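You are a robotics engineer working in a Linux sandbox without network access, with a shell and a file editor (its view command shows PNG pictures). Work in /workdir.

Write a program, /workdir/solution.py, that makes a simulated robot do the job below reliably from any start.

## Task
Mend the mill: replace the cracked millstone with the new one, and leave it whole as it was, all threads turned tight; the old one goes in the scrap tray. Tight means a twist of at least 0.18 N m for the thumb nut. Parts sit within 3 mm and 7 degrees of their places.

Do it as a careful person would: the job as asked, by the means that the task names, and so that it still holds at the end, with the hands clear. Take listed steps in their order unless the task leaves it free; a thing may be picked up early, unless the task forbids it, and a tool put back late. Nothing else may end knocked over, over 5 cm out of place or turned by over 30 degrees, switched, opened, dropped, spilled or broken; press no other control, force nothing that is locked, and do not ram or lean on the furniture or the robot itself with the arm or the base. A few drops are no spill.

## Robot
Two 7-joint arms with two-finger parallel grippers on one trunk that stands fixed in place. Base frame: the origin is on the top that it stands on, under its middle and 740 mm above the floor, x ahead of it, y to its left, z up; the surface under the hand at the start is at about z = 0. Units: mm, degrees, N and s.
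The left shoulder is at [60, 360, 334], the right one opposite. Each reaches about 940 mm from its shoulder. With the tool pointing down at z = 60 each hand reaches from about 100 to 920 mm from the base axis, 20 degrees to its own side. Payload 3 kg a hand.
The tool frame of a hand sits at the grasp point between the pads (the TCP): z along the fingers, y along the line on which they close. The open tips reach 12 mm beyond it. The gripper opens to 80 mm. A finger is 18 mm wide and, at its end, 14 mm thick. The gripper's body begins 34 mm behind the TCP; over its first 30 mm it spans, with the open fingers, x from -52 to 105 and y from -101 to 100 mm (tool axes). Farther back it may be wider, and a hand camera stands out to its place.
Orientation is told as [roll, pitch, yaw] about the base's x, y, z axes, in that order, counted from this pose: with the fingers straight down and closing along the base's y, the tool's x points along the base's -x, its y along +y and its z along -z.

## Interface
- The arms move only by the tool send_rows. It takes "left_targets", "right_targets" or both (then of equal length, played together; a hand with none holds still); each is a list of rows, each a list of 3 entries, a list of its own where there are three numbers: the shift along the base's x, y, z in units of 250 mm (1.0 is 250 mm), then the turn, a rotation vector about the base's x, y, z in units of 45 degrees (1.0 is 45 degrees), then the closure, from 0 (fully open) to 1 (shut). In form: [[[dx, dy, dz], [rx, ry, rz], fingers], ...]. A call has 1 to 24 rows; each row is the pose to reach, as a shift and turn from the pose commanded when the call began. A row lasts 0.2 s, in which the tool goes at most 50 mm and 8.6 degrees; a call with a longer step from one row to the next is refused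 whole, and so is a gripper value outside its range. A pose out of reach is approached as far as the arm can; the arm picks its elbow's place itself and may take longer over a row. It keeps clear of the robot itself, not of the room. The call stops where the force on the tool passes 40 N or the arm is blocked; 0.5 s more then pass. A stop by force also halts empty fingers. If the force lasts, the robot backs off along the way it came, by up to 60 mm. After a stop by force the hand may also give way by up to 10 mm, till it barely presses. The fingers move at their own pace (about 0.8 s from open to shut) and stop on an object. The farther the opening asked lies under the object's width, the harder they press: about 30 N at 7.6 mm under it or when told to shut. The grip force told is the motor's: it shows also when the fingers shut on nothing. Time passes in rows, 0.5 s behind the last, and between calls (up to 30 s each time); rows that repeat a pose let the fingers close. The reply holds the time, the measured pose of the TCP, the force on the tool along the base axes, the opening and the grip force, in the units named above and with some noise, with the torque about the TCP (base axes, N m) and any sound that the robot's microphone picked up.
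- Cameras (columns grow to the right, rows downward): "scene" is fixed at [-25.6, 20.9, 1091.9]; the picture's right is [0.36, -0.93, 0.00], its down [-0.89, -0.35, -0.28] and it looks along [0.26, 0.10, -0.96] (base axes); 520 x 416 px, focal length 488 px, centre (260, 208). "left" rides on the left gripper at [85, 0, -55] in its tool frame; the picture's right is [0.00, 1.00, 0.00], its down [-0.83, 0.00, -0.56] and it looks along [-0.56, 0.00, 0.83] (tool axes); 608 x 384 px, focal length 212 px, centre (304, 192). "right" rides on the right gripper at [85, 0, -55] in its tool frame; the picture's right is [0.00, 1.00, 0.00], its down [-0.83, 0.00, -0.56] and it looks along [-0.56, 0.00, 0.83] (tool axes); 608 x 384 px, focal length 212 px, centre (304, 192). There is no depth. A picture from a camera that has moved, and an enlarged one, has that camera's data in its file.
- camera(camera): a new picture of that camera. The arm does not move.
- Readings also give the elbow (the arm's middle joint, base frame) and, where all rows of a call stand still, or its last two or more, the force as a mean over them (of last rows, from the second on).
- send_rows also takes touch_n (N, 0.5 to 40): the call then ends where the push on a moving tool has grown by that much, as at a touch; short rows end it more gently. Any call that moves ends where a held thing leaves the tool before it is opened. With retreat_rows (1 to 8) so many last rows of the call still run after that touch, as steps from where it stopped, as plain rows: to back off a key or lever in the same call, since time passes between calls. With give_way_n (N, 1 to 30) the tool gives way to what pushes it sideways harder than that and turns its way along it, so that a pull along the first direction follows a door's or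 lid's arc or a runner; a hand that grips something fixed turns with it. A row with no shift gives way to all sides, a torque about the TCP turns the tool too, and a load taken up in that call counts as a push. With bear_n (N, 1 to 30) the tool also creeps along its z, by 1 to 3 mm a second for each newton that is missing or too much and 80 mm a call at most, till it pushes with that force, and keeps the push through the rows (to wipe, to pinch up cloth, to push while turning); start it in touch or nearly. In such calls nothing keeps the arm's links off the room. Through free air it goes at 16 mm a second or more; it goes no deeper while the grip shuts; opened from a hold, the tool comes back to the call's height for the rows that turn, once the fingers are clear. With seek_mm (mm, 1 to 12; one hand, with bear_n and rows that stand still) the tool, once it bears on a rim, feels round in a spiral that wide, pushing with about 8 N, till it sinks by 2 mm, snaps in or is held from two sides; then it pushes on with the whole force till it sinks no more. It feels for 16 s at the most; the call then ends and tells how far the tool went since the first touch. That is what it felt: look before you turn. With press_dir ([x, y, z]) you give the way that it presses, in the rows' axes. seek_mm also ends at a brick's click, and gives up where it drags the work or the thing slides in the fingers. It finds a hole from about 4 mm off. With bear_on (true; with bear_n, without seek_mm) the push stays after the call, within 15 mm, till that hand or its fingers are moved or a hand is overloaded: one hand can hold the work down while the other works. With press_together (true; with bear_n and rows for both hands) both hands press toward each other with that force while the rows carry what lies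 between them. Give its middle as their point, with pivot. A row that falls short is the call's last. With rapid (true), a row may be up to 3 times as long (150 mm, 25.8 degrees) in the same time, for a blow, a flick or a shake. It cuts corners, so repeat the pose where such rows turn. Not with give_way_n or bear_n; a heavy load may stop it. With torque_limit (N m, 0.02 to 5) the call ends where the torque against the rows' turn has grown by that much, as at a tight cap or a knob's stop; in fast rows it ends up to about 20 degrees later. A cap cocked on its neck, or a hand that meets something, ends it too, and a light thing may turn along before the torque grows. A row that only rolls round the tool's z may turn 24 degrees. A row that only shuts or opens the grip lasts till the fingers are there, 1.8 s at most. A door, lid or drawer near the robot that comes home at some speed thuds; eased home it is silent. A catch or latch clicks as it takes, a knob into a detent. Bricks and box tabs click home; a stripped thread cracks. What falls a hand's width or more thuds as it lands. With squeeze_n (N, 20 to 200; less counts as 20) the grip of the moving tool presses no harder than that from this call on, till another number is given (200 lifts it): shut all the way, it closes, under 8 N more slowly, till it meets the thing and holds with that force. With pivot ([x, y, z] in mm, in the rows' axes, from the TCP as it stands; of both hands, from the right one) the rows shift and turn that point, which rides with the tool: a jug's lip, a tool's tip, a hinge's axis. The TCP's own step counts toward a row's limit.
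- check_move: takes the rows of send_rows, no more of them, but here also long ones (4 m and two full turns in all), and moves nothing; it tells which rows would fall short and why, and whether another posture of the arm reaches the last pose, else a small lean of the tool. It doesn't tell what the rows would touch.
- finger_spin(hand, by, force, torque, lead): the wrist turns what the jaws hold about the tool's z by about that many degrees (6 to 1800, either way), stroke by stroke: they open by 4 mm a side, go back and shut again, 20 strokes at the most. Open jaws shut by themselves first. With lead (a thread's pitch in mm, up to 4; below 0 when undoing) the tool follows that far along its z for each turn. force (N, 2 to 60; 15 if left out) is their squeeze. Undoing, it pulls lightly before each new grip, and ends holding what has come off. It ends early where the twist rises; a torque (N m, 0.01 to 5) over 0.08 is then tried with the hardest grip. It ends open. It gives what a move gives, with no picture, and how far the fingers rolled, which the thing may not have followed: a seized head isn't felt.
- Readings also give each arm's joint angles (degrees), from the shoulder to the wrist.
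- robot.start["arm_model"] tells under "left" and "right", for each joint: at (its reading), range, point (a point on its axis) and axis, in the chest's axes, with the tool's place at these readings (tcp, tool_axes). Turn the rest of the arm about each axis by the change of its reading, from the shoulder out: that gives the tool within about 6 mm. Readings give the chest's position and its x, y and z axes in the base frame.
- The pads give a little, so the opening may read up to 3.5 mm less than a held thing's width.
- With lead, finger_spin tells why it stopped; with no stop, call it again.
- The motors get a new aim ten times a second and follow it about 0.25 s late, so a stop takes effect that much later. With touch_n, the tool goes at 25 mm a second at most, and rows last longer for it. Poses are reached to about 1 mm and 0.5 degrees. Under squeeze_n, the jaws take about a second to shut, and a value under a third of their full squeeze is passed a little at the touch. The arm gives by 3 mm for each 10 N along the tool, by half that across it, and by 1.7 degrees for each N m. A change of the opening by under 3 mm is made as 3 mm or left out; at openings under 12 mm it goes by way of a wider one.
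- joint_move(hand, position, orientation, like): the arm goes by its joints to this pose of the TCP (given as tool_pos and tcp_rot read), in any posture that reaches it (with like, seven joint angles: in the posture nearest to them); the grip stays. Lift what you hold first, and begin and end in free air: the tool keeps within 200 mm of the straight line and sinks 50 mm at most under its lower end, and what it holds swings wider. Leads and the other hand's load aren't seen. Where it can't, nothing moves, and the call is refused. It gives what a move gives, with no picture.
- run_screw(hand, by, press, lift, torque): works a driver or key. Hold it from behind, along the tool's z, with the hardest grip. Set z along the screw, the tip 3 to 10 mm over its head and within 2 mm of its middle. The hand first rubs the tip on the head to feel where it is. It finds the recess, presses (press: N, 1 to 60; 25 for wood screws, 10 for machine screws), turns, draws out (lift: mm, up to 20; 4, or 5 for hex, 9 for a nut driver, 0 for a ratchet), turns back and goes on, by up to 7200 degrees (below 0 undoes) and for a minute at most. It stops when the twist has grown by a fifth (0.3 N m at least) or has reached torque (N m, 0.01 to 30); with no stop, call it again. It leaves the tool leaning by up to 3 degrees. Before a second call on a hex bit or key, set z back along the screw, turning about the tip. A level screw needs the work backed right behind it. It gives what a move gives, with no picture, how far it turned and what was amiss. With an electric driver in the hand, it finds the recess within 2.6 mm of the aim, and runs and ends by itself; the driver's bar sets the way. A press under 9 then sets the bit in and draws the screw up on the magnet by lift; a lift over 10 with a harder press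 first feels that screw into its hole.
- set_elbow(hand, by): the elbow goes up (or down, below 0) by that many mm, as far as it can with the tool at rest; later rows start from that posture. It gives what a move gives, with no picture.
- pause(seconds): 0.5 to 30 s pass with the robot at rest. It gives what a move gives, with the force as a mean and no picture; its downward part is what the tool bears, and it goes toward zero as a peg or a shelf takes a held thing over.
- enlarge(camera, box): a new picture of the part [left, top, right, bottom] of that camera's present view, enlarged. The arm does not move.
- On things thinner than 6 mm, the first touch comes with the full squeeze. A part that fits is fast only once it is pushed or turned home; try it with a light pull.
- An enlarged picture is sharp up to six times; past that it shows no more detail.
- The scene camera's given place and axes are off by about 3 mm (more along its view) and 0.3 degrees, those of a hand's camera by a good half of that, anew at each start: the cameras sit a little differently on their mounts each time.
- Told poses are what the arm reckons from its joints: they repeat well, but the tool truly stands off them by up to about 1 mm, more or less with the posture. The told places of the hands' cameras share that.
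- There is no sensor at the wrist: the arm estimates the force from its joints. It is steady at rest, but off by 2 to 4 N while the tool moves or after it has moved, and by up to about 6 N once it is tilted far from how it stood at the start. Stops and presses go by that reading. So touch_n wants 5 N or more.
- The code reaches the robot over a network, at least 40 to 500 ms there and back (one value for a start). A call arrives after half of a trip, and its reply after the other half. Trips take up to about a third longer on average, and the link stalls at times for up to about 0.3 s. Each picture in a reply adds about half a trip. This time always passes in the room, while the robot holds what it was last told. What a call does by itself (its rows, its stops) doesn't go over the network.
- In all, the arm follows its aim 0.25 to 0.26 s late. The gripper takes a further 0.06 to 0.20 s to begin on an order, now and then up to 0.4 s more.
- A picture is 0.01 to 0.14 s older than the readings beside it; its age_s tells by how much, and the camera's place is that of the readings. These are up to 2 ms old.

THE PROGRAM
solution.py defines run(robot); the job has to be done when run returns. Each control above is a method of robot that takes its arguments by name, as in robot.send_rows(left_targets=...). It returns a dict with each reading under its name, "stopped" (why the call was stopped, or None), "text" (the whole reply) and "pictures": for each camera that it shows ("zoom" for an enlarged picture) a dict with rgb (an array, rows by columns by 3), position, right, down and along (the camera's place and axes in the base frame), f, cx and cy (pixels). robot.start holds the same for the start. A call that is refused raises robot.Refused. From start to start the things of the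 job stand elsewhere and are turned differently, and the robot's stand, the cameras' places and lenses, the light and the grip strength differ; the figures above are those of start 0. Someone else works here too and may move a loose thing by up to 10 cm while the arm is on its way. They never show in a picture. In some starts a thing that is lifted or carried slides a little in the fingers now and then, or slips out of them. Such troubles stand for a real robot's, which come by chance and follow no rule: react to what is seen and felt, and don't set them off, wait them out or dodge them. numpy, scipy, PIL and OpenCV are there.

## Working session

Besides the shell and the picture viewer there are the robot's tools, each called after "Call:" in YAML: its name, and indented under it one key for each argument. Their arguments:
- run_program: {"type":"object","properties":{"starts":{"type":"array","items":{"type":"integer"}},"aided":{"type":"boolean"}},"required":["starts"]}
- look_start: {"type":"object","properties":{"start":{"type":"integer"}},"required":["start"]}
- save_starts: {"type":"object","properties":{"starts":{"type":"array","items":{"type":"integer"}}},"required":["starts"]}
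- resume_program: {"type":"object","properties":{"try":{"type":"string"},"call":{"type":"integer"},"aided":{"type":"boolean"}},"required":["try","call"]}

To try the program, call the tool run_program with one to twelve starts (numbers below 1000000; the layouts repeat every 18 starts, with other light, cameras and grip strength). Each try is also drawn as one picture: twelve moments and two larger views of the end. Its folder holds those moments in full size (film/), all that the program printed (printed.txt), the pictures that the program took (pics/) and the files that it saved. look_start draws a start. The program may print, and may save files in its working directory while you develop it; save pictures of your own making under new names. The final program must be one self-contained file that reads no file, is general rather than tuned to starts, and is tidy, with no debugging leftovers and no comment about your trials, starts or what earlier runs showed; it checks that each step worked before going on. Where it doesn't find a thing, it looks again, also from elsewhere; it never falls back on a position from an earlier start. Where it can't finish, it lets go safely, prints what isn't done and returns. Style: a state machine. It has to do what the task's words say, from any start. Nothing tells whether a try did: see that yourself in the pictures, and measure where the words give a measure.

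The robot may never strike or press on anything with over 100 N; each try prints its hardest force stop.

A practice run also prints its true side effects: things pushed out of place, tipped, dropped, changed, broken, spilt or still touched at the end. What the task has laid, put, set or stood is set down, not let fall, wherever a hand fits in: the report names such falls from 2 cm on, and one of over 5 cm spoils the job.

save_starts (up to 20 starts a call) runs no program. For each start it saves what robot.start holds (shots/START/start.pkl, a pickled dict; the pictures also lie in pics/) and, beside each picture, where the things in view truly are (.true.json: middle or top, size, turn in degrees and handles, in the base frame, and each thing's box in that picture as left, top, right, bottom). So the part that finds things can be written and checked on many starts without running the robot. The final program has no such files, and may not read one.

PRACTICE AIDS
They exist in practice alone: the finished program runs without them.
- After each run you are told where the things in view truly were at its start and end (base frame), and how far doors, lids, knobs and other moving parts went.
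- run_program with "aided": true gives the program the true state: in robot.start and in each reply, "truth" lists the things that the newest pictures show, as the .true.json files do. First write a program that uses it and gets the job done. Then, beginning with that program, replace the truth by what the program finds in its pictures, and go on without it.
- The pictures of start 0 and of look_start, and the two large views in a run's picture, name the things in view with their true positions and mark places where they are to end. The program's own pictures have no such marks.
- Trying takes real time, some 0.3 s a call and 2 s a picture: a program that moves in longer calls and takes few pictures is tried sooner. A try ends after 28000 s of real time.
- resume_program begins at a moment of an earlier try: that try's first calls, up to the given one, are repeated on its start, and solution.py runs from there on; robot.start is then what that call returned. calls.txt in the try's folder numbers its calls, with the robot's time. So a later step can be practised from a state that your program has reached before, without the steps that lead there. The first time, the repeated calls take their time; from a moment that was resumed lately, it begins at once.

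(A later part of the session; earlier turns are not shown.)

```bash
cd /workdir && cat src/25_sight.py
```

```text
# ---------------------------------------------------------------- Sight

# What a camera can see of a thing, in the thing's own frame: points on its edges with the
# way that these run, and points on its faces with their colours.
Marks = namedtuple('Marks', 'points runs faces colours')
Found = namedtuple('Found', 'pose score')


def around(guess):
    return lambda offset: shifted(guess, *offset.T)


class View:
    """A picture from a hand's camera, with the maps that shapes are matched against."""

    def __init__(self, picture, arm, mount):
        self.told = np.array(picture['position']), np.array([picture[axis] for axis in ('right', 'down', 'along')])
        self.f, self.centre = picture['f'], np.array([picture['cx'], picture['cy']]) - 0.5
        self.turned = arm.turned
        self.load = arm.held and (arm.held, arm.grip.part_pose(arm.pose))
        self.remount(mount)
        red, green, blue = np.moveaxis(np.log(picture['rgb'].astype(np.float32) + 8), -1, 0)
        self.tone = np.dstack([(red + green + blue) / 3, red - green, green - blue])
        self.likeness = self.sort_colours()
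        self.open = self.beside_fingers(arm)
        self.contrasts = {}

    def remount(self, mount):
        """Correct the camera's place by a shift and a turn, given in the frame of the hand's pose."""
        self.position = self.told[0] + self.turned @ mount[:3]
        self.axes = Rotation.from_rotvec(self.turned @ mount[3:], degrees=True).apply(self.told[1])

    def sort_colours(self):
        """How much each pixel is like each colour, going by how it differs from wood as bright as it."""
        light, warm, yellow = np.moveaxis(cv2.GaussianBlur(self.tone, (0, 0), 0.8), -1, 0)
        redder = warm - 0.33 * yellow - 0.06
        yellower = yellow + 0.5 * (np.maximum(light, 4.2) - 4.85) - 0.42
        wood = ramp(np.abs(yellower), 0.22, 0.12) * ramp(np.abs(redder), 0.1, 0.06)
        green, pale = ramp(redder, -0.08, -0.2), ramp(yellower, -0.06, -0.2)
        return np.array([wood, green, ramp(yellower, 0.06, 0.25), pale * (1 - green) * ramp(redder, 0.03, -0.02),
                         pale * (1 - green) * ramp(light, 4.6, 4.1), pale * ramp(redder, -0.03, 0.02),
                         ramp(redder, 0.06, 0.15), 1 - wood])

    def beside_fingers(self, arm):
        """The mask of the pixels that the hand leaves free."""
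        mask = np.zeros(self.tone.shape[:2], np.uint8)
        mask[3:-3, 3:-3] = 1
        around = rotation(at((0, 0), 0, *grid(range(0, 360, 30), range(15, 180, 30)).T))[..., 2]
        for *centre, radius in finger_spheres(arm.width):
            ball = self.project(place(centre + radius * around, arm.pose))
            cv2.fillConvexPoly(mask, cv2.convexHull(ball.astype(np.int32)), 0)
        return mask

    def project(self, points):
        seen = (points - self.position) @ self.axes.T
        return self.centre + self.f * seen[..., :2] / np.maximum(seen[..., 2:], 1)

    def scale(self, point):
        """Pixels to the mm at a point."""
        return self.f / max(20, (point - self.position) @ self.axes[2])

    def index(self, pixels):
        column, row = np.moveaxis(np.clip(pixels + 0.5, 0, np.array(self.open.shape[::-1]) - 1).astype(int), -1, 0)
        return row, column

    def shows(self, points):
        return self.open[self.index(self.project(points))] > 0

    def busy(self, points):
        """Whether the picture shows something other than wood close to the points."""
        wood = ndimage.minimum_filter(self.likeness[0], 2 * int(20 * self.f / self.position[2]) + 1)
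        return self.shows(points) & (wood[self.index(self.project(points))] < 0.4)

    def project_edges(self, marks, poses):
        """Where the edges lie in the picture, and their normals there."""
        pixels = self.project(place(marks.points, poses))
        run = self.project(place(marks.points + 0.1 * marks.runs, poses)) - pixels
        return pixels, run[..., ::-1] * (1, -1) / (length(run)[..., None] + 1e-9)

    def contrast(self, blur, pixels, normals):
        """The squared colour contrast across and along edges with these normals."""
        blur = 1.3 ** np.clip(round(np.log(blur) / np.log(1.3)), 0, 10)
        if blur not in self.contrasts:
            image = cv2.GaussianBlur(self.tone * np.float32([1, 2, 1.5]), (0, 0), blur) * np.float32(2.5 * blur)
            gy, gx = np.gradient(image, axis=(0, 1))
            self.contrasts[blur] = np.dstack([(gx * gx).sum(-1), (gx * gy).sum(-1), (gy * gy).sum(-1)])
        xx, xy, yy = np.moveaxis(cv2.remap(self.contrasts[blur], pixels.astype(np.float32), None, cv2.INTER_LINEAR), -1, 0)
        nx, ny = np.moveaxis(normals, -1, 0)
        across = xx * nx * nx + 2 * xy * nx * ny + yy * ny * ny
        return across, xx + yy - across

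    def evidence(self, marks, poses, tolerance):
        """For each pose: how many edge and face marks the picture bears out, and how many it shows."""
        pixels, normals = self.project_edges(marks, poses)
        across, along = self.contrast(tolerance * self.scale(poses[:, :3].mean(0)), pixels, normals)
        edges, spots = self.open[self.index(pixels)], self.index(self.project(place(marks.faces, poses)))
        faces = self.open[spots]
        return np.array([(edges * (across - along) / (across + along + 0.04)).sum(1), edges.sum(1),
                         (faces * self.likeness[(marks.colours - WOOD, *spots)]).sum(1), faces.sum(1)])


def rate(sightings, poses, tolerance):
    """How well the pictures agree with each pose: near 0 for chance, up to 1."""
    scores = []
    for some in np.array_split(poses, len(poses) // 2000 + 1):
        edges, edge_count, faces, face_count = sum(view.evidence(marks, some, tolerance) for view, marks in sightings)
        doubt = 15 + 0.05 * sum(len(marks.points) for _, marks in sightings)
        scores.append(edges / (edge_count + doubt) * (0.5 + 0.5 * faces / (face_count + 2)))
    return np.concatenate(scores)


def snap(sightings, unpack, start, slack, reaches):
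    """Draw the edges of a shape onto those of the pictures.

    unpack turns the figures that are sought into a pose; slack is how far each of them is
    likely to be from 0; reaches are the mm within which edges are sought, round by round.
    """
    figures, steps = np.array(start, float), np.linspace(-1, 1, 31)
    for reach in reaches:
        pose, matches = unpack(figures), []
        for view, marks in sightings:
            pixels, normals = view.project_edges(marks, pose)
            scale = view.scale(place(marks.points, pose).mean(0))
            trials = pixels[:, None] + max(reach * scale, 2) * steps[:, None] * normals[:, None]
            across, along = view.contrast(reach * scale / 5, trials, normals[:, None])
            strength = np.sqrt(np.maximum(across - along, 0))
            best = np.arange(len(pixels)), np.argmax(strength * (1 - 0.5 * steps ** 2), 1)
            weights = strength[best] / (strength[best] + 0.25) * (np.abs(steps[best[1]]) < 1) / max(0.2 * reach * scale, 0.4)
            matches.append((view, marks.points, trials[best], normals * weights[:, None]))

        def misses(trial):
            pose = unpack(trial)
            gaps = np.concatenate([np.sum((view.project(place(points, pose)) - targets) * normals, 1)
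                                   for view, points, targets, normals in matches])
            return np.append(np.sign(gaps) * np.sqrt(np.log1p(gaps ** 2)), 2 * trial / slack)

        figures = optimize.least_squares(misses, figures, max_nfev=8, x_scale=slack).x
    return figures


class Matcher:
    """Fits the shapes of the things to views."""

    def __init__(self, room):
        self.room = room

    def marks(self, name, pose, eye, shown):
        """The marks that the thing does not hide from the eye itself, and that pass the test shown."""
        shape, eye = SHAPES[name], local(eye, pose)

        def visible(points, notes):
            far = length(eye - points)[:, None]
            rays = points[:, None] + (eye - points)[:, None] * np.minimum(np.geomspace(1, 300, 45) / far, 0.8)[..., None]
            keep = (shape.distance(rays).min(1) > -0.15) & shown(place(rays.reshape(-1, 3), pose).reshape(rays.shape))
            return points[keep], notes[keep]

        return Marks(*visible(*shape.edges(eye)), *visible(shape.faces, shape.colours))

    def outline(self, name, pose):
        """The marks that a thing shows from above."""
        return self.marks(name, pose, pose[:3] + (0, 0, 2e3), lambda rays: True)

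    def sightings(self, name, views, pose):
        """For each view that shows the thing, the marks that nothing else hides."""
        def shown(rays):
            clear = self.room.distance(rays, [name], 0)
            if view.load and view.load[0] != name:
                clear = np.minimum(clear, SHAPES[view.load[0]].distance(local(rays, view.load[1])) - 2)
            return (clear.min(1) > -0.5) & view.shows(rays[:, 0])

        found = []
        for view in views:
            marks = self.marks(name, pose, view.position, shown)
            if len(marks.points) > 8:
                found.append((view, marks))
        return found

    def spin(self, name, views, pose, tolerance):
        """How far a thing that is mostly round is spun from the pose, going by its other edges."""
        marks, half = self.outline(name, pose), (PARTS[name].period if name in PARTS else 360) / 2
        keyed = np.abs(np.sum(marks.points * marks.runs, 1)) > 0.15 * length(marks.points[:, :2])
        keyed &= np.abs(marks.runs[:, 2]) < 0.1
        if not keyed.any():
            return 0
        marks, spins = marks._replace(points=marks.points[keyed], runs=marks.runs[keyed]), np.arange(-half, half, 3)
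        return spins[np.argmax(rate([(view, marks) for view in views], shifted(pose, spin=spins), tolerance))]

    def track(self, name, views, unpack, offsets, slack, step):
        """Choose among offsets, which unpack turns into poses, and draw the best onto the edges."""
        offset = np.zeros(6)
        for reaches in ((), (1.5 * step, step), (0.7 * step, 0.5 * step)):
            if reaches and slack[5] >= 45:
                offset[5] += self.spin(name, views, unpack(offset), 0.4 * reaches[0])
            sightings = self.sightings(name, views, unpack(offset))
            if not sightings:
                return Found(unpack(offset), 0)
            if reaches:
                offset = snap(sightings, unpack, offset, np.maximum(slack, 0.01), reaches)
            else:
                offset += offsets[np.argmax(rate(sightings, unpack(offsets), 0.6 * step))]
        return Found(unpack(offset), rate(sightings, unpack(offset)[None], 0.25 * step)[0])

    def settle(self, name, views, guess):
        """Track a thing that lies about where and how it is thought to."""
        step, tilted = SHAPES[name].spacing / 2 + 0.5, not upright(guess)
        shifts, rises, leans = step * np.arange(-5, 6), [0], np.arange(-1, 2) * 8 if tilted else [0]
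        turns = np.arange(-4, 5) * min(4, 500 / SHAPES[name].radius) if tilted or name not in ROUND else np.zeros(1)
        spin = 60 if name in SQUARED else 10 * tilted * (name == CRANK)
        slack = [20, 20, 3 * (tilted or guess[2] > 1), 20 * turns.any(), 6 * tilted, spin]
        if self.room.threaded(guess) and not tilted:
            step, shifts, rises = 1.5, (-1.5, 0, 1.5), np.arange(-9, 9.1, 1.5)
            slack = [1, 1, 6, slack[3], 2 * (name == CRANK), spin]
        return self.track(name, views, around(guess), grid(shifts, shifts, rises, turns, leans, [0]), slack, step)

    def in_fingers(self, name, views, grip, hand):
        """Track a held part, which may have slid or swung between the pads."""
        def unpack(offset):
            return Grip(*np.add(grip, offset).T).part_pose(hand)

        shifts, leans = np.arange(-10, 10.1, 1.25), np.arange(-24, 25, 4)
        return self.track(name, views, unpack, grid(shifts, [0], shifts, [0], leans, [0]), [2, 0.5, 6, 3, 3, 0], 1.25)

    def sweep(self, name, views, groups, count=5):
        """Try groups of poses, each of one tilt and spin, and settle the likeliest; the best comes first."""
        shape, scores, best = SHAPES[name], [], []
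        groups = [poses for poses in groups if len(poses)]
        if not groups:
            return []
        for poses in groups:
            marks = Marks(*(part[::len(part) // 60 + 1] for part in self.outline(name, poses[0])))
            scores.append(rate([(view, marks) for view in views], poses, shape.spacing / 2 + 1))
        poses, scores = np.vstack(groups), np.concatenate(scores)
        for _ in range(count):
            pose = poses[np.argmax(scores)]
            scores[(apart(poses, pose) < shape.radius / 2) & (np.abs(wrap(poses - pose)[:, 3:]).max(1) < 45)] = -1
            best.append(self.settle(name, views, pose))
        return sorted(best, key=lambda found: -found.score)

    def spots(self, name, views, middle=None, reach=np.inf):
        """The places within reach of a middle where the views show something other than bare table."""
        step = SHAPES[name].spacing + 2
        spots = at(grid(np.arange(-300, 900, step), np.arange(-800, 800, step)), 15)[:, :3]
        spots = spots[(self.room.inside(spots) > 0) & (middle is None or apart(spots, middle) < reach)]
        return spots[np.any([view.busy(spots) for view in views], 0)]

    def lying(self, name, spots, stances):
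        """For each stance, the poses in which the thing may rest on the table or on other things at the spots."""
        shape, relief = SHAPES[name], self.room.relief()
        if name not in PARTS:
            spots = spots[self.room.distance(spots) > 8]
        for tilt, spin in stances:
            yaws = np.arange(0, 180 if name == TRAY else 360, np.clip(1000 / shape.radius, 5, 20))
            group = []
            for yaw in [0] if name in ROUND and tilt % 180 == 0 else yaws:
                poses = shape.resting(shape.centred(at((0, 0), 0, yaw, tilt, spin))) + at(spots)
                if name in PARTS:
                    hull = place(shape.hull, poses)
                    poses[:, 2] += (relief(hull) - hull[..., 2]).max(1)
                group.append(poses)
            yield np.vstack(group)

    def hanging(self, name):
        """Groups of poses in which a part may sit or hang on the spindle."""
        heights = np.arange(PARTS[name].seat - 1, SPINDLE_TOP - 2, 3)
        for tilt in (0,) if name in (NUT, RUNNER) else (0, 12, 22):
            yaws = range(0, 360, 6) if name == CRANK else range(0, 360, 30) if tilt else [0]
            yield at(self.room.poses[MILL]) + grid((-2, 0, 2), (-2, 0, 2), heights, yaws, [tilt], [0])

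    def table(self, views):
        """The pose of the table under the mill: that with the most edge that the pictures bear out."""
        marks, shifts = Marks(*(part[::4] for part in self.outline(TABLE, np.zeros(6)))), np.arange(-480, 481, 30)
        poses = [at(self.room.poses[MILL][:2] + grid(shifts, shifts), yaw=yaw) for yaw in range(0, 180, 4)]
        support = [sum(view.evidence(marks, some, 15)[0] for view in views) for some in poses]
        return self.settle(TABLE, views, np.vstack(poses)[np.argmax(support)])

    def calibrate(self, views):
        """Fit the mill's pose and the mount of the camera to close views from several sides."""
        mill, sightings = self.room.poses[MILL], []
        for name in [MILL] + [name for name in self.room.stack() if name != CRANK]:
            pose = self.room.poses[name]
            for view, marks in self.sightings(name, views, pose):
                points, ahead = (local(place(points, pose), mill) for points in (marks.points, marks.points + marks.runs))
                sightings.append((view, marks._replace(points=points, runs=ahead - points)))

        def unpack(figures):
            for view in views:
                view.remount(figures[3:])
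            return mill + at(figures, yaw=figures[2])

        figures = snap(sightings, unpack, np.zeros(9), np.array([10, 10, 10, 2, 2, 2, 0.2, 0.2, 0.2]), (4, 3, 2, 1.5, 1, 1))
        return unpack(figures), figures[3:]


class Eye:
    """The camera on one hand."""

    PLAUSIBLE, SURE, PLAIN = 0.15, 0.27, 0.42
    ASPECT = 608 / 384

    def __init__(self, robot, arm, matcher):
        self.robot, self.arm, self.matcher = robot, arm, matcher
        self.mount = np.zeros(6)
        self.whole = self.taken_at = None

    def picture(self):
        hand = self.arm.hand
        self.whole, self.taken_at = View(self.robot.camera(camera=hand)['pictures'][hand], self.arm, self.mount), self.arm.pose
        return self.whole

    def zoom(self, name, pose, margin=18):
        """An enlarged picture of a thing; the box is aimed by way of the last whole picture."""
        points = place(local(place(SHAPES[name].hull, pose), self.arm.pose), self.taken_at)
        size, pixels = np.array(self.whole.open.shape[::-1]), self.whole.project(points)
        low, high = np.clip([pixels.min(0), pixels.max(0)], 0, size)
        half = np.max((high - low) / 2 / (self.ASPECT, 1)) + margin * self.whole.scale(points.mean(0))
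        half = np.clip(half, size[1] / 12, size[1] / 2) * np.array([self.ASPECT, 1])
        middle = np.clip((low + high) / 2, half, size - half)
        box = [int(round(side)) for side in (*(middle - half), *(middle + half))]
        return View(self.robot.enlarge(camera=self.arm.hand, box=box)['pictures']['zoom'], self.arm, self.mount)

    def check(self, name, guess):
        """Look closely at a thing that is thought to lie about so."""
        return self.matcher.settle(name, [self.zoom(name, guess)], guess)

    def check_grip(self):
        """The grip as the camera shows it, or None where the part is not where it should be."""
        name, grip, hand = self.arm.held, self.arm.grip, self.arm.pose
        found = self.matcher.in_fingers(name, [self.zoom(name, grip.part_pose(hand), 10)], grip, hand)
        if found.score < self.SURE:
            return None
        seen = Grip.of(hand, found.pose, grip.width)
        return seen._replace(aside=0, spin=grip.spin if name == RUNNER else seen.spin)

    def hunt(self, name, views, middle=None, reach=np.inf):
        """Seek a thing in whole views: first lying flat, then fallen over, then leaning on the mill or the tray."""
        matcher, poses, best = self.matcher, self.matcher.room.poses, Found(middle, 0)
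        spots = matcher.spots(name, views, middle, reach)
        rounds = [matcher.lying(name, spots, [(0, 0)])]
        if name in PARTS:
            by_things = np.any([apart(spots, poses[thing]) < 115 for thing in (MILL, TRAY) if thing in poses], 0)
            leaning = grid((20, 45, 68, 115, 160), range(0, 360, 90) if name == CRANK else [0])
            rounds += [matcher.hanging(name), matcher.lying(name, spots, PARTS[name].stances[1:]),
                       matcher.lying(name, spots[by_things], leaning)]
        for groups in rounds:
            likely = [found for found in matcher.sweep(name, views, groups)[:3] if found.score > self.PLAUSIBLE]
            for found in likely:
                best = max(best, self.check(name, found.pose), key=lambda found: found.score)
                if best.score > self.PLAIN:
                    return best
        return best

    def find(self, name, pose):
        """Where a thing that lay at this pose is at rest, by two pictures that agree; or None."""
        misses = 0
        for _ in range(8):
            found = self.check(name, pose)
            if found.score < self.PLAIN:
                found = max(found, self.hunt(name, [self.picture()], pose, 150), key=lambda found: found.score)
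            if found.score < self.SURE:
                misses += 1
                if misses == 2:
                    break
            elif agree(name, found.pose, pose):
                return found.pose
            else:
                pose = found.pose
        return None


def agree(name, one, other):
    """Whether two poses put a thing in the same place."""
    ends = [(0, 0, 0), (0, 0, 20), (82 * (name == CRANK), 0, 0)]
    turned = name in SQUARED and upright(one) and abs(wrap(heading(one) - heading(other), 90)) > 6
    return np.all(np.abs(place(ends, one) - place(ends, other)) < (2.5, 2.5, 4.5)) and not turned
```

```bash
cd /workdir && cat src/40_job.py
```

```text
# ---------------------------------------------------------------- The job

class Job:
    """The state machine: each state does one step, checks it and returns the next state."""

    LOOKOUTS = [(340, 60, 430, 0, -5), (370, 60, 430, 0, 34), (330, -200, 430, -20, 15), (330, 220, 430, 30, 15)]
    MOST_STEPS, MOST_TROUBLES = 250, 15

    def __init__(self, robot):
        self.robot = robot
        self.arm, self.idle_arm = Arm(robot, 'right'), Arm(robot, 'left')
        self.room = Room([self.arm, self.idle_arm])
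        self.matcher = Matcher(self.room)
        self.eye = Eye(robot, self.arm, self.matcher)
        self.views = []
        self.part = self.grip = None    # the part at hand, and the grip that is planned on it
        self.fitting = False            # whether that grip serves on the spindle
        self.way_out = []               # poses that lead from the work back into free air
        self.spins = {}                 # the grips that the parts came off with
        self.lost = {}                  # things to search for, with their last known poses
        self.planned = None             # the pose of the work in hand
        self.failed = []                # such poses, where the work went wrong
        self.studied = self.tight = self.done = False

    def run(self):
        state = self.clear_left_arm
        for _ in range(self.MOST_STEPS):
            try:
                state = state()
            except (Trouble, self.robot.Refused):
                self.failed.append(self.planned)
                self.planned, state = None, self.recover
            if state is None or len(self.failed) > self.MOST_TROUBLES:
                break
        self.finish()

    # Moving about

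    def travel(self, options, skip=()):
        """Go to the first pose of the best option that the arm can follow to its end."""
        arm, room = self.arm, self.room
        failed = [pose for pose in self.failed if pose is not None]
        options = [option._replace(cost=option.cost + 50 * sum(
            length(option.poses[-1][:3] - pose[:3]) < 20 and abs(wrap(option.poses[-1][3] - pose[3])) < 25 for pose in failed))
            for option in options]
        for option in room.rank(arm, options, skip)[:20]:
            for way in room.routes(arm, option.poses[0]):
                if arm.can_follow(way + list(option.poses[1:])):
                    self.planned, self.way_out = option.poses[-1], []
                    arm.go(*way, step=30 if arm.held else 45)
                    return option
        raise Trouble('there is no clear way to the next step')

    def look_from(self, poses, costs):
        self.arm.opening = 80
        self.travel([Option(cost, [pose], hand_spheres(80), None) for pose, cost in zip(poses, costs)])

    def back_out(self, **options):
        while self.way_out:
            way, self.way_out = self.way_out, []
            self.arm.go(*way, **options)

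    def over_spindle(self, pose, grip):
        return at(pose, max(200, SPINDLE_TOP + 18 + grip.up), *pose[3:])

    # Finding things

    def clear_left_arm(self):
        """Look from the left, then swing that arm round its base, where it leaves the table to the right one."""
        arm = self.idle_arm
        arm.go(at((330, 520), 520))
        self.views = [Eye(self.robot, arm, self.matcher).picture()]
        for azimuth, radius, height, like in ((75, 340, 540, [-30, 0, 125, 0, 95, 0]), (135, 340, 540, [-30, 0, 125, 0, 95, 0]),
                                              (135, 480, 370, [5, 0, 120, 0, 62, 0])):
            position = shifted(at(arm.shoulder, height, azimuth), radius)[:3].tolist()
            arm.read(self.robot.joint_move(hand=arm.hand, position=position, orientation=[0, 0, azimuth], like=[-azimuth, *like]))
        return self.survey

    def survey(self):
        """Find the mill, the table and what stands on it, from as many lookouts as that takes."""
        room, matcher, views = self.room, self.matcher, self.views
        for count, lookout in enumerate(self.LOOKOUTS):
            self.arm.go(np.append(lookout, 0.))
            views.append(self.eye.picture())
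            for name in (MILL, LEAFLET) if count else ():
                if name not in room.poses:
                    found = matcher.sweep(name, views, matcher.lying(name, matcher.spots(name, views), [(0, 0)]))
                    if not found or found[0].score < Eye.SURE:
                        break
                    room.poses[name] = found[0].pose
                    if name == MILL:
                        room.poses[MILL][3] += matcher.spin(MILL, views, found[0].pose, 2)
                        room.poses.update({part: room.seat(part) for part in (OLD, RUNNER, NUT)})
                        room.table = matcher.table(views).pose
            if LEAFLET in room.poses:
                break
        if MILL not in room.poses:
            return None
        for name in (TRAY, NEW):
            self.note(name, self.eye.hunt(name, views), room.poses[MILL])
        return self.study_mill

    def note(self, name, found, otherwise):
        if found.score < Eye.SURE:
            self.lost[name] = otherwise
        else:
            self.room.poses[name] = found.pose

    def study_mill(self):
        """Measure the mill closely from three sides."""
        room, views, turns = self.room, [], np.arange(-60, 61, 15)
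        mill = room.poses[MILL]
        for turn, tilt in ((-80, 0), (30, 35), (100, 0)):
            self.look_from(at(mill, 215, self.arm.azimuth(mill) + turn + turns, tilt), np.abs(turns))
            views.append(self.eye.zoom(MILL, mill))
        if self.part is None:
            for found in self.matcher.sweep(CRANK, views, self.matcher.hanging(CRANK), 2)[:1]:
                self.note(CRANK, found, mill)
        pose, self.eye.mount = self.matcher.calibrate(views)
        room.move_mill(pose)
        if self.part is None and CRANK in room.stack():
            room.crank_turn = heading(self.matcher.settle(CRANK, views, room.poses[CRANK]).pose) - heading(pose)
            room.poses.update({part: room.seat(part) for part in (RUNNER, CRANK)})
        elif room.stack():
            self.look_at(room.stack()[-1])
        self.studied = True
        return self.decide

    def look_at(self, name):
        """Bring a thing's pose up to date from where the hand is; False where it has gone from there."""
        room = self.room
        before = room.poses.pop(name)
        pose = self.eye.find(name, before)
        if pose is None:
            self.lost[name] = before
            return False
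        if name == RUNNER and upright(pose) and upright(before):
            pose = at(pose, pose[2], heading(before) + wrap(heading(pose) - heading(before), 90))
        room.poses[name] = pose
        if name in room.stack() and room.seated(name):
            seat, risen = room.seat(name), pose[2] - PARTS[name].seat
            room.poses[name] = shifted(seat, up=min(risen + 1, THREAD) * (name == NUT and risen > 2.5))
        return True

    def search(self):
        """Look for a lost thing from above its last place, then all over the table."""
        room, arm = self.room, self.arm
        name, last = self.lost.popitem()
        mill = room.poses[MILL]
        places = place(grid((0, -380, 380), (-230, 230), [0]), room.table)
        for target in [last, mill] + sorted(places, key=lambda point: apart(point, last)):
            choices = grid((0, 120, 240), (250, 330, 400), range(-120, 181, 30), (34, 15))
            nearer, height, turn, tilt = choices.T
            spots = shifted(at(target, yaw=arm.azimuth(target)), -nearer)
            poses = shifted(at(spots, height, spots[:, 3] + turn, tilt), 40 - height * np.tan(np.radians(34 - tilt)))
            try:
                self.look_from(poses, nearer / 4 + height / 8 - tilt)
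            except Trouble:
                if arm.stopped:
                    self.lost[name] = last
                    raise
                continue
            found = self.eye.hunt(name, [self.eye.picture()])
            if found.score > Eye.SURE:
                room.poses[name] = found.pose
                break
        return self.decide

    # Choosing the next step

    def decide(self):
        room = self.room
        stack, built = room.stack(), room.built()
        if not self.studied:
            return self.study_mill
        if self.lost:
            return self.search
        if room.strays():
            self.part = room.strays()[0]
        elif len(stack) > built:
            self.part = stack[-1]
        elif not room.scrapped() and OLD in room.poses and TRAY in room.poses:
            self.part = OLD
        elif built < len(ORDER) or not self.tight:
            self.part = ORDER[min(built, len(ORDER) - 1)]
        else:
            return self.inspect
        return self.approach if self.part in room.poses else None

    def is_next(self, name):
        """Whether the mill is ready for this part."""
        room = self.room
        below = [other for other in room.stack() if other != name]
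        return name in ORDER and below == ORDER[:ORDER.index(name)] and room.built() >= len(below)

    def after_taking(self):
        if self.part == OLD and TRAY in self.room.poses:
            return self.scrap
        return self.fit if self.fitting and self.is_next(self.part) else self.set_aside

    # Taking hold

    def grips(self, name, fitting):
        """The ways to hold a part as it lies: (cost, grip, pose of the hand)."""
        pose, holds = self.room.poses[name], PARTS[name].holds
        if upright(pose) or self.room.threaded(pose):
            spins = {CRANK: np.add.outer([180] if fitting else [0, 180], [0, -15, 15, -30, 30]).ravel(), RUNNER: range(0, 360, 90)}
            yaws = heading(pose) - spins[name] if name in spins else range(0, 360, 10)
            holds, tilts = holds[:1], [STONE_TILT * (name in (OLD, NEW))] if fitting else [0, 15, 30, 45]
        elif fitting:
            return
        else:
            yaws, holds, tilts = pose[3] + np.array([0, 180]), holds[name == RUNNER:], range(-25, 51, 15)
        for yaw, hold, tilt in itertools.product(yaws, holds, tilts):
            point = place([(hold.x, 0, hold.z)], pose)[0]
            point = place([(0, 0, 4)], at(point, point[2], yaw, tilt))[0]
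            work = at(point, max(point[2], LOWEST - (tilt == 0)), yaw, tilt)
            grip = Grip.of(work, pose, hold.width)
            spheres = hand_spheres(grip.opening)
            if np.all(SHAPES[name].distance(local(place(spheres[:, :3], work), pose)) > spheres[:, 3]):
                cost = abs(tilt) / 5 + 2 * abs(self.lean(name, grip))
                if name == CRANK and upright(pose):
                    cost += abs(wrap(grip.spin, 180))
                yield cost + 40 * (abs(wrap(grip.spin - self.spins.get(name, grip.spin))) > 5), grip, work

    def lean(self, name, grip):
        """How far a part in this grip still leans when the hand, close to the table, rights it as far as it can."""
        return np.clip(grip.tilt, -25, 50) - grip.tilt

    def ways_to_take(self, name, fitting):
        room, options = self.room, []
        for cost, grip, work in self.grips(name, fitting):
            hand = hand_spheres(grip.opening)
            if name in room.stack():
                options.append(Option(cost, [self.over_spindle(work, grip), work], hand, grip))
                continue
            for out in (0, 60):
                poses = [shifted(work, out, up=65), shifted(work, out, up=6), work]
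                free = room.clearance(between(work, poses[::-1], 8, 8), load_spheres(name, grip), [name])
                if free.min() >= min(6, free[0] - 0.5 - 2 * (work[2] > 60)) and free[-3:].min() >= 6:
                    options.append(Option(cost + out / 6, poses, hand, grip))
        return options

    def approach(self):
        """Bring the open jaws round the part, looking at it on the way."""
        arm, room, name = self.arm, self.room, self.part
        threaded = name in room.stack()
        skip = room.stack() + [SPINDLE] if threaded else [name]
        for self.fitting in (True,) if threaded else (False,) if name == OLD else (True, False):
            options = self.ways_to_take(name, self.fitting)
            if threaded or room.rank(arm, options, skip, least=7):
                break
        else:
            if name in (OLD, NEW) and upright(room.poses[name]) and room.poses[name][2] < 2:
                return self.slide
        arm.opening = min((option.grip.opening for option in options), default=80)
        option = self.travel(options, skip)
        was_seated = threaded and room.seated(name)
        if not self.look_at(name) or threaded != (name in room.stack()) or threaded and was_seated < room.seated(name):
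            return self.decide
        changes = [(wrap(work - option.poses[-1]), grip) for _, grip, work in self.grips(name, self.fitting)]
        change, self.grip = min(changes, key=lambda pair: length(pair[0]), default=(np.full(6, 99), None))
        if length(change) > 7:
            return self.decide
        *way_in, work = option.poses + change
        self.way_out = [shifted(work, up=6)] + way_in[::-1]
        arm.opening = self.grip.opening
        arm.go(shifted(way_in[-1], up=20) if len(way_in) > 1 else shifted(work, up=25))
        if arm.feel(*way_in[1:], work, force=10):
            raise Trouble(f'the fingers met something on the way to the {name}')
        if not threaded:
            found = self.eye.check(name, room.poses[name])
            if found.score < Eye.PLAUSIBLE or found.score > Eye.SURE and not agree(name, found.pose, room.poses[name]):
                self.back_out()
                return self.decide
        if name == NUT and threaded:
            return self.screw_on if self.is_next(NUT) else self.unscrew
        return self.lift

    def lift(self):
        arm, room, name = self.arm, self.room, self.part
        arm.jaws(0)
        if not -3.5 < arm.width - self.grip.width < 2.5:
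            raise Trouble(f'the jaws did not shut on the {name}')
        if name in (CRANK, RUNNER) and name in room.stack() and room.seated(name):
            self.spins[name] = self.grip.spin
        arm.held, arm.grip = name, self.grip
        del room.poses[name]
        self.tight = False
        self.back_out(step=12)
        self.check_grip()
        self.fitting &= abs(arm.grip.tilt - STONE_TILT * (name in (OLD, NEW))) < 9
        return self.after_taking

    def check_grip(self):
        grip = self.eye.check_grip()
        if grip is None:
            self.fitting = False
        else:
            self.arm.grip = grip

    def slide(self):
        """Draw a stone that no grip can reach into the open, with the shut fingertips on its top."""
        arm, room, name = self.arm, self.room, self.part
        pose = room.poses[name]
        ends = pose + at(shifted(at((0, 0), yaw=np.arange(0, 360, 10)[:, None]), np.array([50, 90, 130])).reshape(-1, 6))
        rim = np.pad(SHAPES[name].hull, ((0, 0), (0, 1)))
        least, costs = min(5, room.clearance(pose, rim, [name]) - 0.5), self.spot_costs(name, ends)
        ends = [(costs[k], ends[k]) for k in np.argsort(costs)
                if room.clearance(between(pose, [ends[k]], 10, 1), rim, [name]).min() >= least][:8]
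        options = []
        for (cost, end), off, yaw, tilt in itertools.product(ends, (0, 16), range(0, 360, 20), (0, 25)):
            press = shifted(at(pose, 29 + tilt / 12, bearing(pose - room.poses[MILL]), tilt), off, turn=yaw)
            options.append(Option(cost + off + tilt, [shifted(press, up=65), press, press + end - pose], hand_spheres(0), None))
        arm.opening = 80
        hover, press, end = self.travel(options, [name]).poses
        if self.look_at(name) and apart(room.poses[name], pose) < 5:
            arm.jaws(0)
            self.way_out = [hover]
            arm.go(shifted(press, up=14))
            if not arm.feel(shifted(press, up=-6)) or arm.pose[2] > press[2] + 4:
                raise Trouble(f'the fingertips did not come to rest on the {name}')
            self.way_out = []
            arm.move(arm.aim + end - press, step=10, bear_n=10, press_dir=[0, 0, -1])
            room.poses[name] = room.poses[name] + at(arm.pose - press)
            arm.go(shifted(arm.aim, up=65))
            arm.jaws(80)
            self.look_at(name)
        return self.decide

    # Setting down

    def spot_costs(self, name, spots):
        """How ill each pose on the table suits the part."""
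        room, arm = self.room, self.arm
        hull = place(SHAPES[name].hull[::3], spots)
        free = np.minimum(room.distance(hull, [name]), room.inside(hull) - 60).min(1)
        costs = 0.2 * apart(spots, room.poses[MILL]) + 1.2 * np.maximum(0, 70 - free) + 1e3 * (free < 20)
        costs += (0.4 if name in (OLD, NEW) else 0.15) * np.abs(apart(spots, arm.shoulder) - 480)
        if name == NEW:
            places, index = np.unique(spots[:, :2], axis=0, return_inverse=True)
            hands = at(places[:, None], LOWEST + 1, arm.azimuth(places)[:, None] + np.arange(-100, 171, 30), STONE_TILT).reshape(-1, 6)
            ease = np.minimum(room.clearance(hands, hand_spheres(80), [name]), room.ease(arm, hands, [name]))
            costs += 10 * np.maximum(0, 25 - ease.reshape(len(places), -1).max(1))[index]
        elif NEW in room.poses and NEW not in room.stack():
            costs += np.maximum(0, 220 - apart(spots, room.poses[NEW]))
        return costs + 1e3 * (apart(spots, room.poses.get(TRAY, room.poses[MILL])) < 90)

    def standing(self, spot, yaw, lean, floor=0):
        """The pose of the hand in which its load, leaning so, touches a floor at a spot."""
        grip = self.arm.grip
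        work = grip.hand_pose(SHAPES[self.part].resting(at(spot, 0, yaw, lean, grip.spin), floor))
        return shifted(work, up=max(0, floor + LOWEST - 1 - work[2]))

    def set_down(self, work, depth):
        """Lower the load until it stands, let go, draw back and see where it lies."""
        arm, name = self.arm, self.part
        arm.go(shifted(work, up=18), step=25)
        if arm.feel(shifted(work, up=-depth)) and arm.pose[2] > work[2] + 12:
            raise Trouble(f'the {name} met something on its way down')
        pose = arm.grip.part_pose(arm.pose)
        floor = TRAY_FLOOR if name == OLD and TRAY in self.room.poses else 0
        self.room.poses[name] = at(pose, floor, heading(pose)) if abs(pose[4]) < 40 else pose
        arm.release()
        self.back_out()
        self.look_at(name)
        return self.decide

    def set_aside(self):
        arm, room, name = self.arm, self.room, self.part
        mill, grip = room.poses[MILL], arm.grip
        radius, angle, turn = grid(range(140, 330, 30), range(0, 360, 12), range(-60, 151, 30)).T
        spots = at(shifted(at(mill, yaw=angle), radius), 0, arm.azimuth(mill) + turn, 0, grip.spin)
        spheres = np.vstack([hand_spheres(grip.opening), load_spheres(name, grip)])
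        costs, options = self.spot_costs(name, spots), []
        for k in np.argsort(costs)[:600]:
            work = self.standing(spots[k], spots[k, 3], self.lean(name, grip))
            options.append(Option(costs[k], [shifted(work, up=65), work], spheres, grip))
        hover, work = self.travel(options).poses
        self.way_out = [hover]
        return self.set_down(work, 10)

    def scrap(self):
        """Lay the old stone in the tray.  Held aslant, it may be leant to clear the rim; its low edge then touches first."""
        arm, room = self.arm, self.room
        tray, grip, options = room.poses[TRAY], arm.grip, []
        spheres = hand_spheres(72)
        for yaw, lean, off, short in itertools.product(range(0, 360, 15), (-15, -25, -7, 0) if grip.tilt > 35 else (0, 15),
                                                       ((0, 0), (22, 0), (-22, 0), (0, 12), (0, -12)), (0, 10)):
            work = shifted(self.standing(shifted(tray, *off), tray[3] + yaw, lean + self.lean(OLD, grip), TRAY_FLOOR), up=short)
            cost = abs(grip.tilt + lean - 30) * (grip.tilt > 35) + abs(lean) * (grip.tilt <= 35) + 0.5 * np.hypot(*off) + 10 * short
            options.append(Option(cost, [shifted(work, 70, up=110), shifted(work, up=60), work], spheres, grip._replace(width=short)))
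        option = self.travel(options)
        if not self.look_at(TRAY) or not agree(CRANK, room.poses[TRAY], tray) and apart(room.poses[TRAY], tray) > 7:
            return self.after_taking
        _, hover, work = option.poses + at(room.poses[TRAY] - tray)
        arm.go(hover, step=30)
        self.way_out = [shifted(work, up=80)]
        return self.set_down(work, 3 if option.grip.width else 10)

    def fit(self):
        """Thread the part on the spindle and lower it to its seat, feeling for the way in where it catches."""
        arm, room, name = self.arm, self.room, self.part
        options = []
        for turn in range(0, 360, PARTS[name].period):
            work = arm.grip.hand_pose(room.seat(name, turn))
            options.append(Option(60 * (name == RUNNER and turn > 0), [self.over_spindle(work, arm.grip), work],
                                  hand_spheres(arm.width + 14), arm.grip))
        hover, work = self.travel(options, room.stack() + [SPINDLE]).poses
        seat = at(room.seat(name), PARTS[name].seat + THREAD * (name == NUT), work[3] + arm.grip.spin)
        self.check_grip()
        if not self.fitting:
            return self.set_aside
        self.way_out = [hover]
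        work = arm.grip.hand_pose(seat)
        arm.go(shifted(work, up=SPINDLE_TOP - seat[2] + 12), step=20)
        for _ in range(4):
            touched = arm.feel(shifted(work, up=-8))
            if arm.pose[2] > work[2] + 2:
                self.check_grip()
                work = arm.grip.hand_pose(seat)
            if touched and arm.pose[2] < work[2] + 3.5:
                break
            arm.send([arm.aim] * 2, bear_n=8, seek_mm=4, press_dir=[0, 0, -1])
        else:
            self.studied = False
            raise Trouble(f'the {name} does not go home')
        room.poses[name] = seat
        if name == NUT:
            arm.held = arm.grip = None
            return self.screw_on
        arm.release()
        self.back_out(step=20)
        self.look_at(name)
        return self.decide

    # The thread

    def on_nut(self, yaw, risen=None):
        """The pose of the hand on the nut, when that has risen so far from its seat."""
        room = self.room
        height = room.poses[NUT][2] if risen is None else PARTS[NUT].seat + np.clip(risen, 0, THREAD)
        return at(room.poses[MILL], height + PARTS[NUT].holds[0].z + 4, yaw)

    def stroke_range(self):
        """The widest range of yaws that the hand can sweep on the nut."""
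        arm, room = self.arm, self.room
        yaws = arm.azimuth(room.poses[MILL]) + 45 + np.arange(-140, 141, 10.)
        clear = room.clearance(self.on_nut(yaws), hand_spheres(44), room.stack() + [SPINDLE]) > 6
        spans = [(a, b) for a in range(0, len(yaws), 2) for b in range(a + 6, len(yaws), 2) if clear[a:b + 1].all()]
        reaches = functools.cache(lambda end: arm.can_follow([self.on_nut(yaws[end])]))
        for a, b in sorted(spans, key=lambda span: span[0] - span[1]):
            if reaches(a) and reaches(b):
                return yaws[a], yaws[b]
        raise Trouble('the hand has no room to turn the nut')

    def stroke(self, start, end, **options):
        """Go back to one yaw with the jaws open, shut them, and turn the nut to the other."""
        arm, room, back = self.arm, self.room, self.on_nut(start)
        self.way_out = [shifted(self.on_nut(end), up=50)]
        if not arm.near(back):
            arm.jaws(41)
            arm.go(self.on_nut(arm.aim[3]), back, turn=23)
        if arm.opening:
            arm.jaws(0)
        if abs(arm.width - PARTS[NUT].holds[0].width) > 3.5:
            raise Trouble('the jaws did not shut on the nut')
        rise = PITCH * (end - start) / 360
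        arm.move(shifted(back, up=rise - 0.8 * (end < start), turn=end - start), turn=23, **options)
        room.poses[NUT][2] = np.clip(room.poses[NUT][2] + rise, PARTS[NUT].seat, PARTS[NUT].seat + THREAD)

    def risen(self):
        return self.room.poses[NUT][2] - PARTS[NUT].seat

    def unscrew(self):
        low, high = self.stroke_range()
        for _ in range(int(360 * (THREAD / PITCH + 4) / (high - low))):
            self.stroke(low, high)
            if self.risen() > THREAD - 0.3 and self.comes_off():
                return self.lift
        raise Trouble('the nut does not come off')

    def comes_off(self):
        """Pull lightly on the nut: on its thread it holds the hand back."""
        arm = self.arm
        aim, before = arm.aim, arm.pose[2]
        arm.move(shifted(aim, up=3), step=1)
        if arm.pose[2] - before > 2:
            return True
        arm.move(aim)
        return False

    def screw_on(self):
        """Run the nut down by long strokes, and let the wrist's own strokes tighten it."""
        arm = self.arm
        low, high = self.stroke_range()
        start = np.clip(arm.aim[3], low + 20, high)
        while self.risen() > PITCH * ((start - low) / 360 + 0.2):
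            self.stroke(start, low, torque_limit=TWIST)
            start = high
            if arm.stopped:
                break
        arm.jaws(41)
        yaw = np.clip(arm.azimuth(arm.aim) + 100, low, high)
        self.way_out = [shifted(self.on_nut(yaw), up=60)]
        arm.go(self.on_nut(yaw), turn=23)
        felt = 0
        for _ in range(8):
            arm.read(self.robot.finger_spin(hand=arm.hand, by=360, torque=TWIST, lead=PITCH, force=30))
            felt += 'torque' in arm.stopped
            if felt == 2:
                break
        self.tight = felt == 2
        arm.jaws(50)
        arm.go(shifted(arm.aim, up=60))
        self.way_out = []
        if not self.tight:
            raise Trouble('the nut does not get tight')
        return self.inspect

    # Ending

    def inspect(self):
        """See that the nut is down on the crank, and the old stone in the tray."""
        room, turns = self.room, np.arange(0, 360, 15)
        mill = room.poses[MILL]
        self.look_from(at(mill, 215, self.arm.aim[3] + turns), np.abs(wrap(turns)))
        whole = self.look_at(NUT) and self.look_at(CRANK) and room.built() == len(ORDER)
        if whole and self.risen():
            self.tight = False
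            raise Trouble('the nut is not down on the crank')
        if whole and room.scrapped():
            self.look_from(at(room.poses[TRAY], *grid((260, 330, 400), turns, (34, 15)).T), np.zeros(6 * len(turns)))
            self.done = self.look_at(TRAY) and self.look_at(OLD) and room.scrapped()
        return None if self.done or whole and not self.lost and not {OLD, TRAY} <= set(room.poses) else self.decide

    def recover(self):
        """Get the hand out into free air; a part that is still held is set aside, one that has slipped is sought."""
        arm = self.arm
        if arm.held and not arm.holds():
            self.lost[arm.held] = arm.grip.part_pose(arm.pose)
        if not arm.holds():
            arm.release()
        way, self.way_out = self.way_out or [shifted(arm.aim, up=50 * (arm.aim[2] < 380))], []
        arm.go(*[at(pose, max(pose[2], arm.aim[2]), *pose[3:]) for pose in way], step=20)
        if MILL not in self.room.poses:
            return self.survey if self.views else self.clear_left_arm
        self.fitting = False
        return self.after_taking if arm.held else self.decide

    def finish(self):
        """Put down what is held, lift the hand clear, and tell what is not done."""
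        arm, room = self.arm, self.room
        for step in (self.recover, self.set_aside, self.recover):
            try:
                if not self.done and (arm.held or step == self.recover):
                    step()
            except (Trouble, self.robot.Refused):
                pass
        if not self.done:
            built = room.built() if MILL in room.poses else 0
            left = [f'the {name} is not on the mill' for name in ORDER[built:]]
            left += ['the nut is not tight'] * (not self.tight) + ['the cracked millstone is not in the tray'] * (not room.scrapped())
            print('Not done:', '; '.join(left) or 'the last look at the mill failed')


def run(robot):
    Job(robot).run()
```

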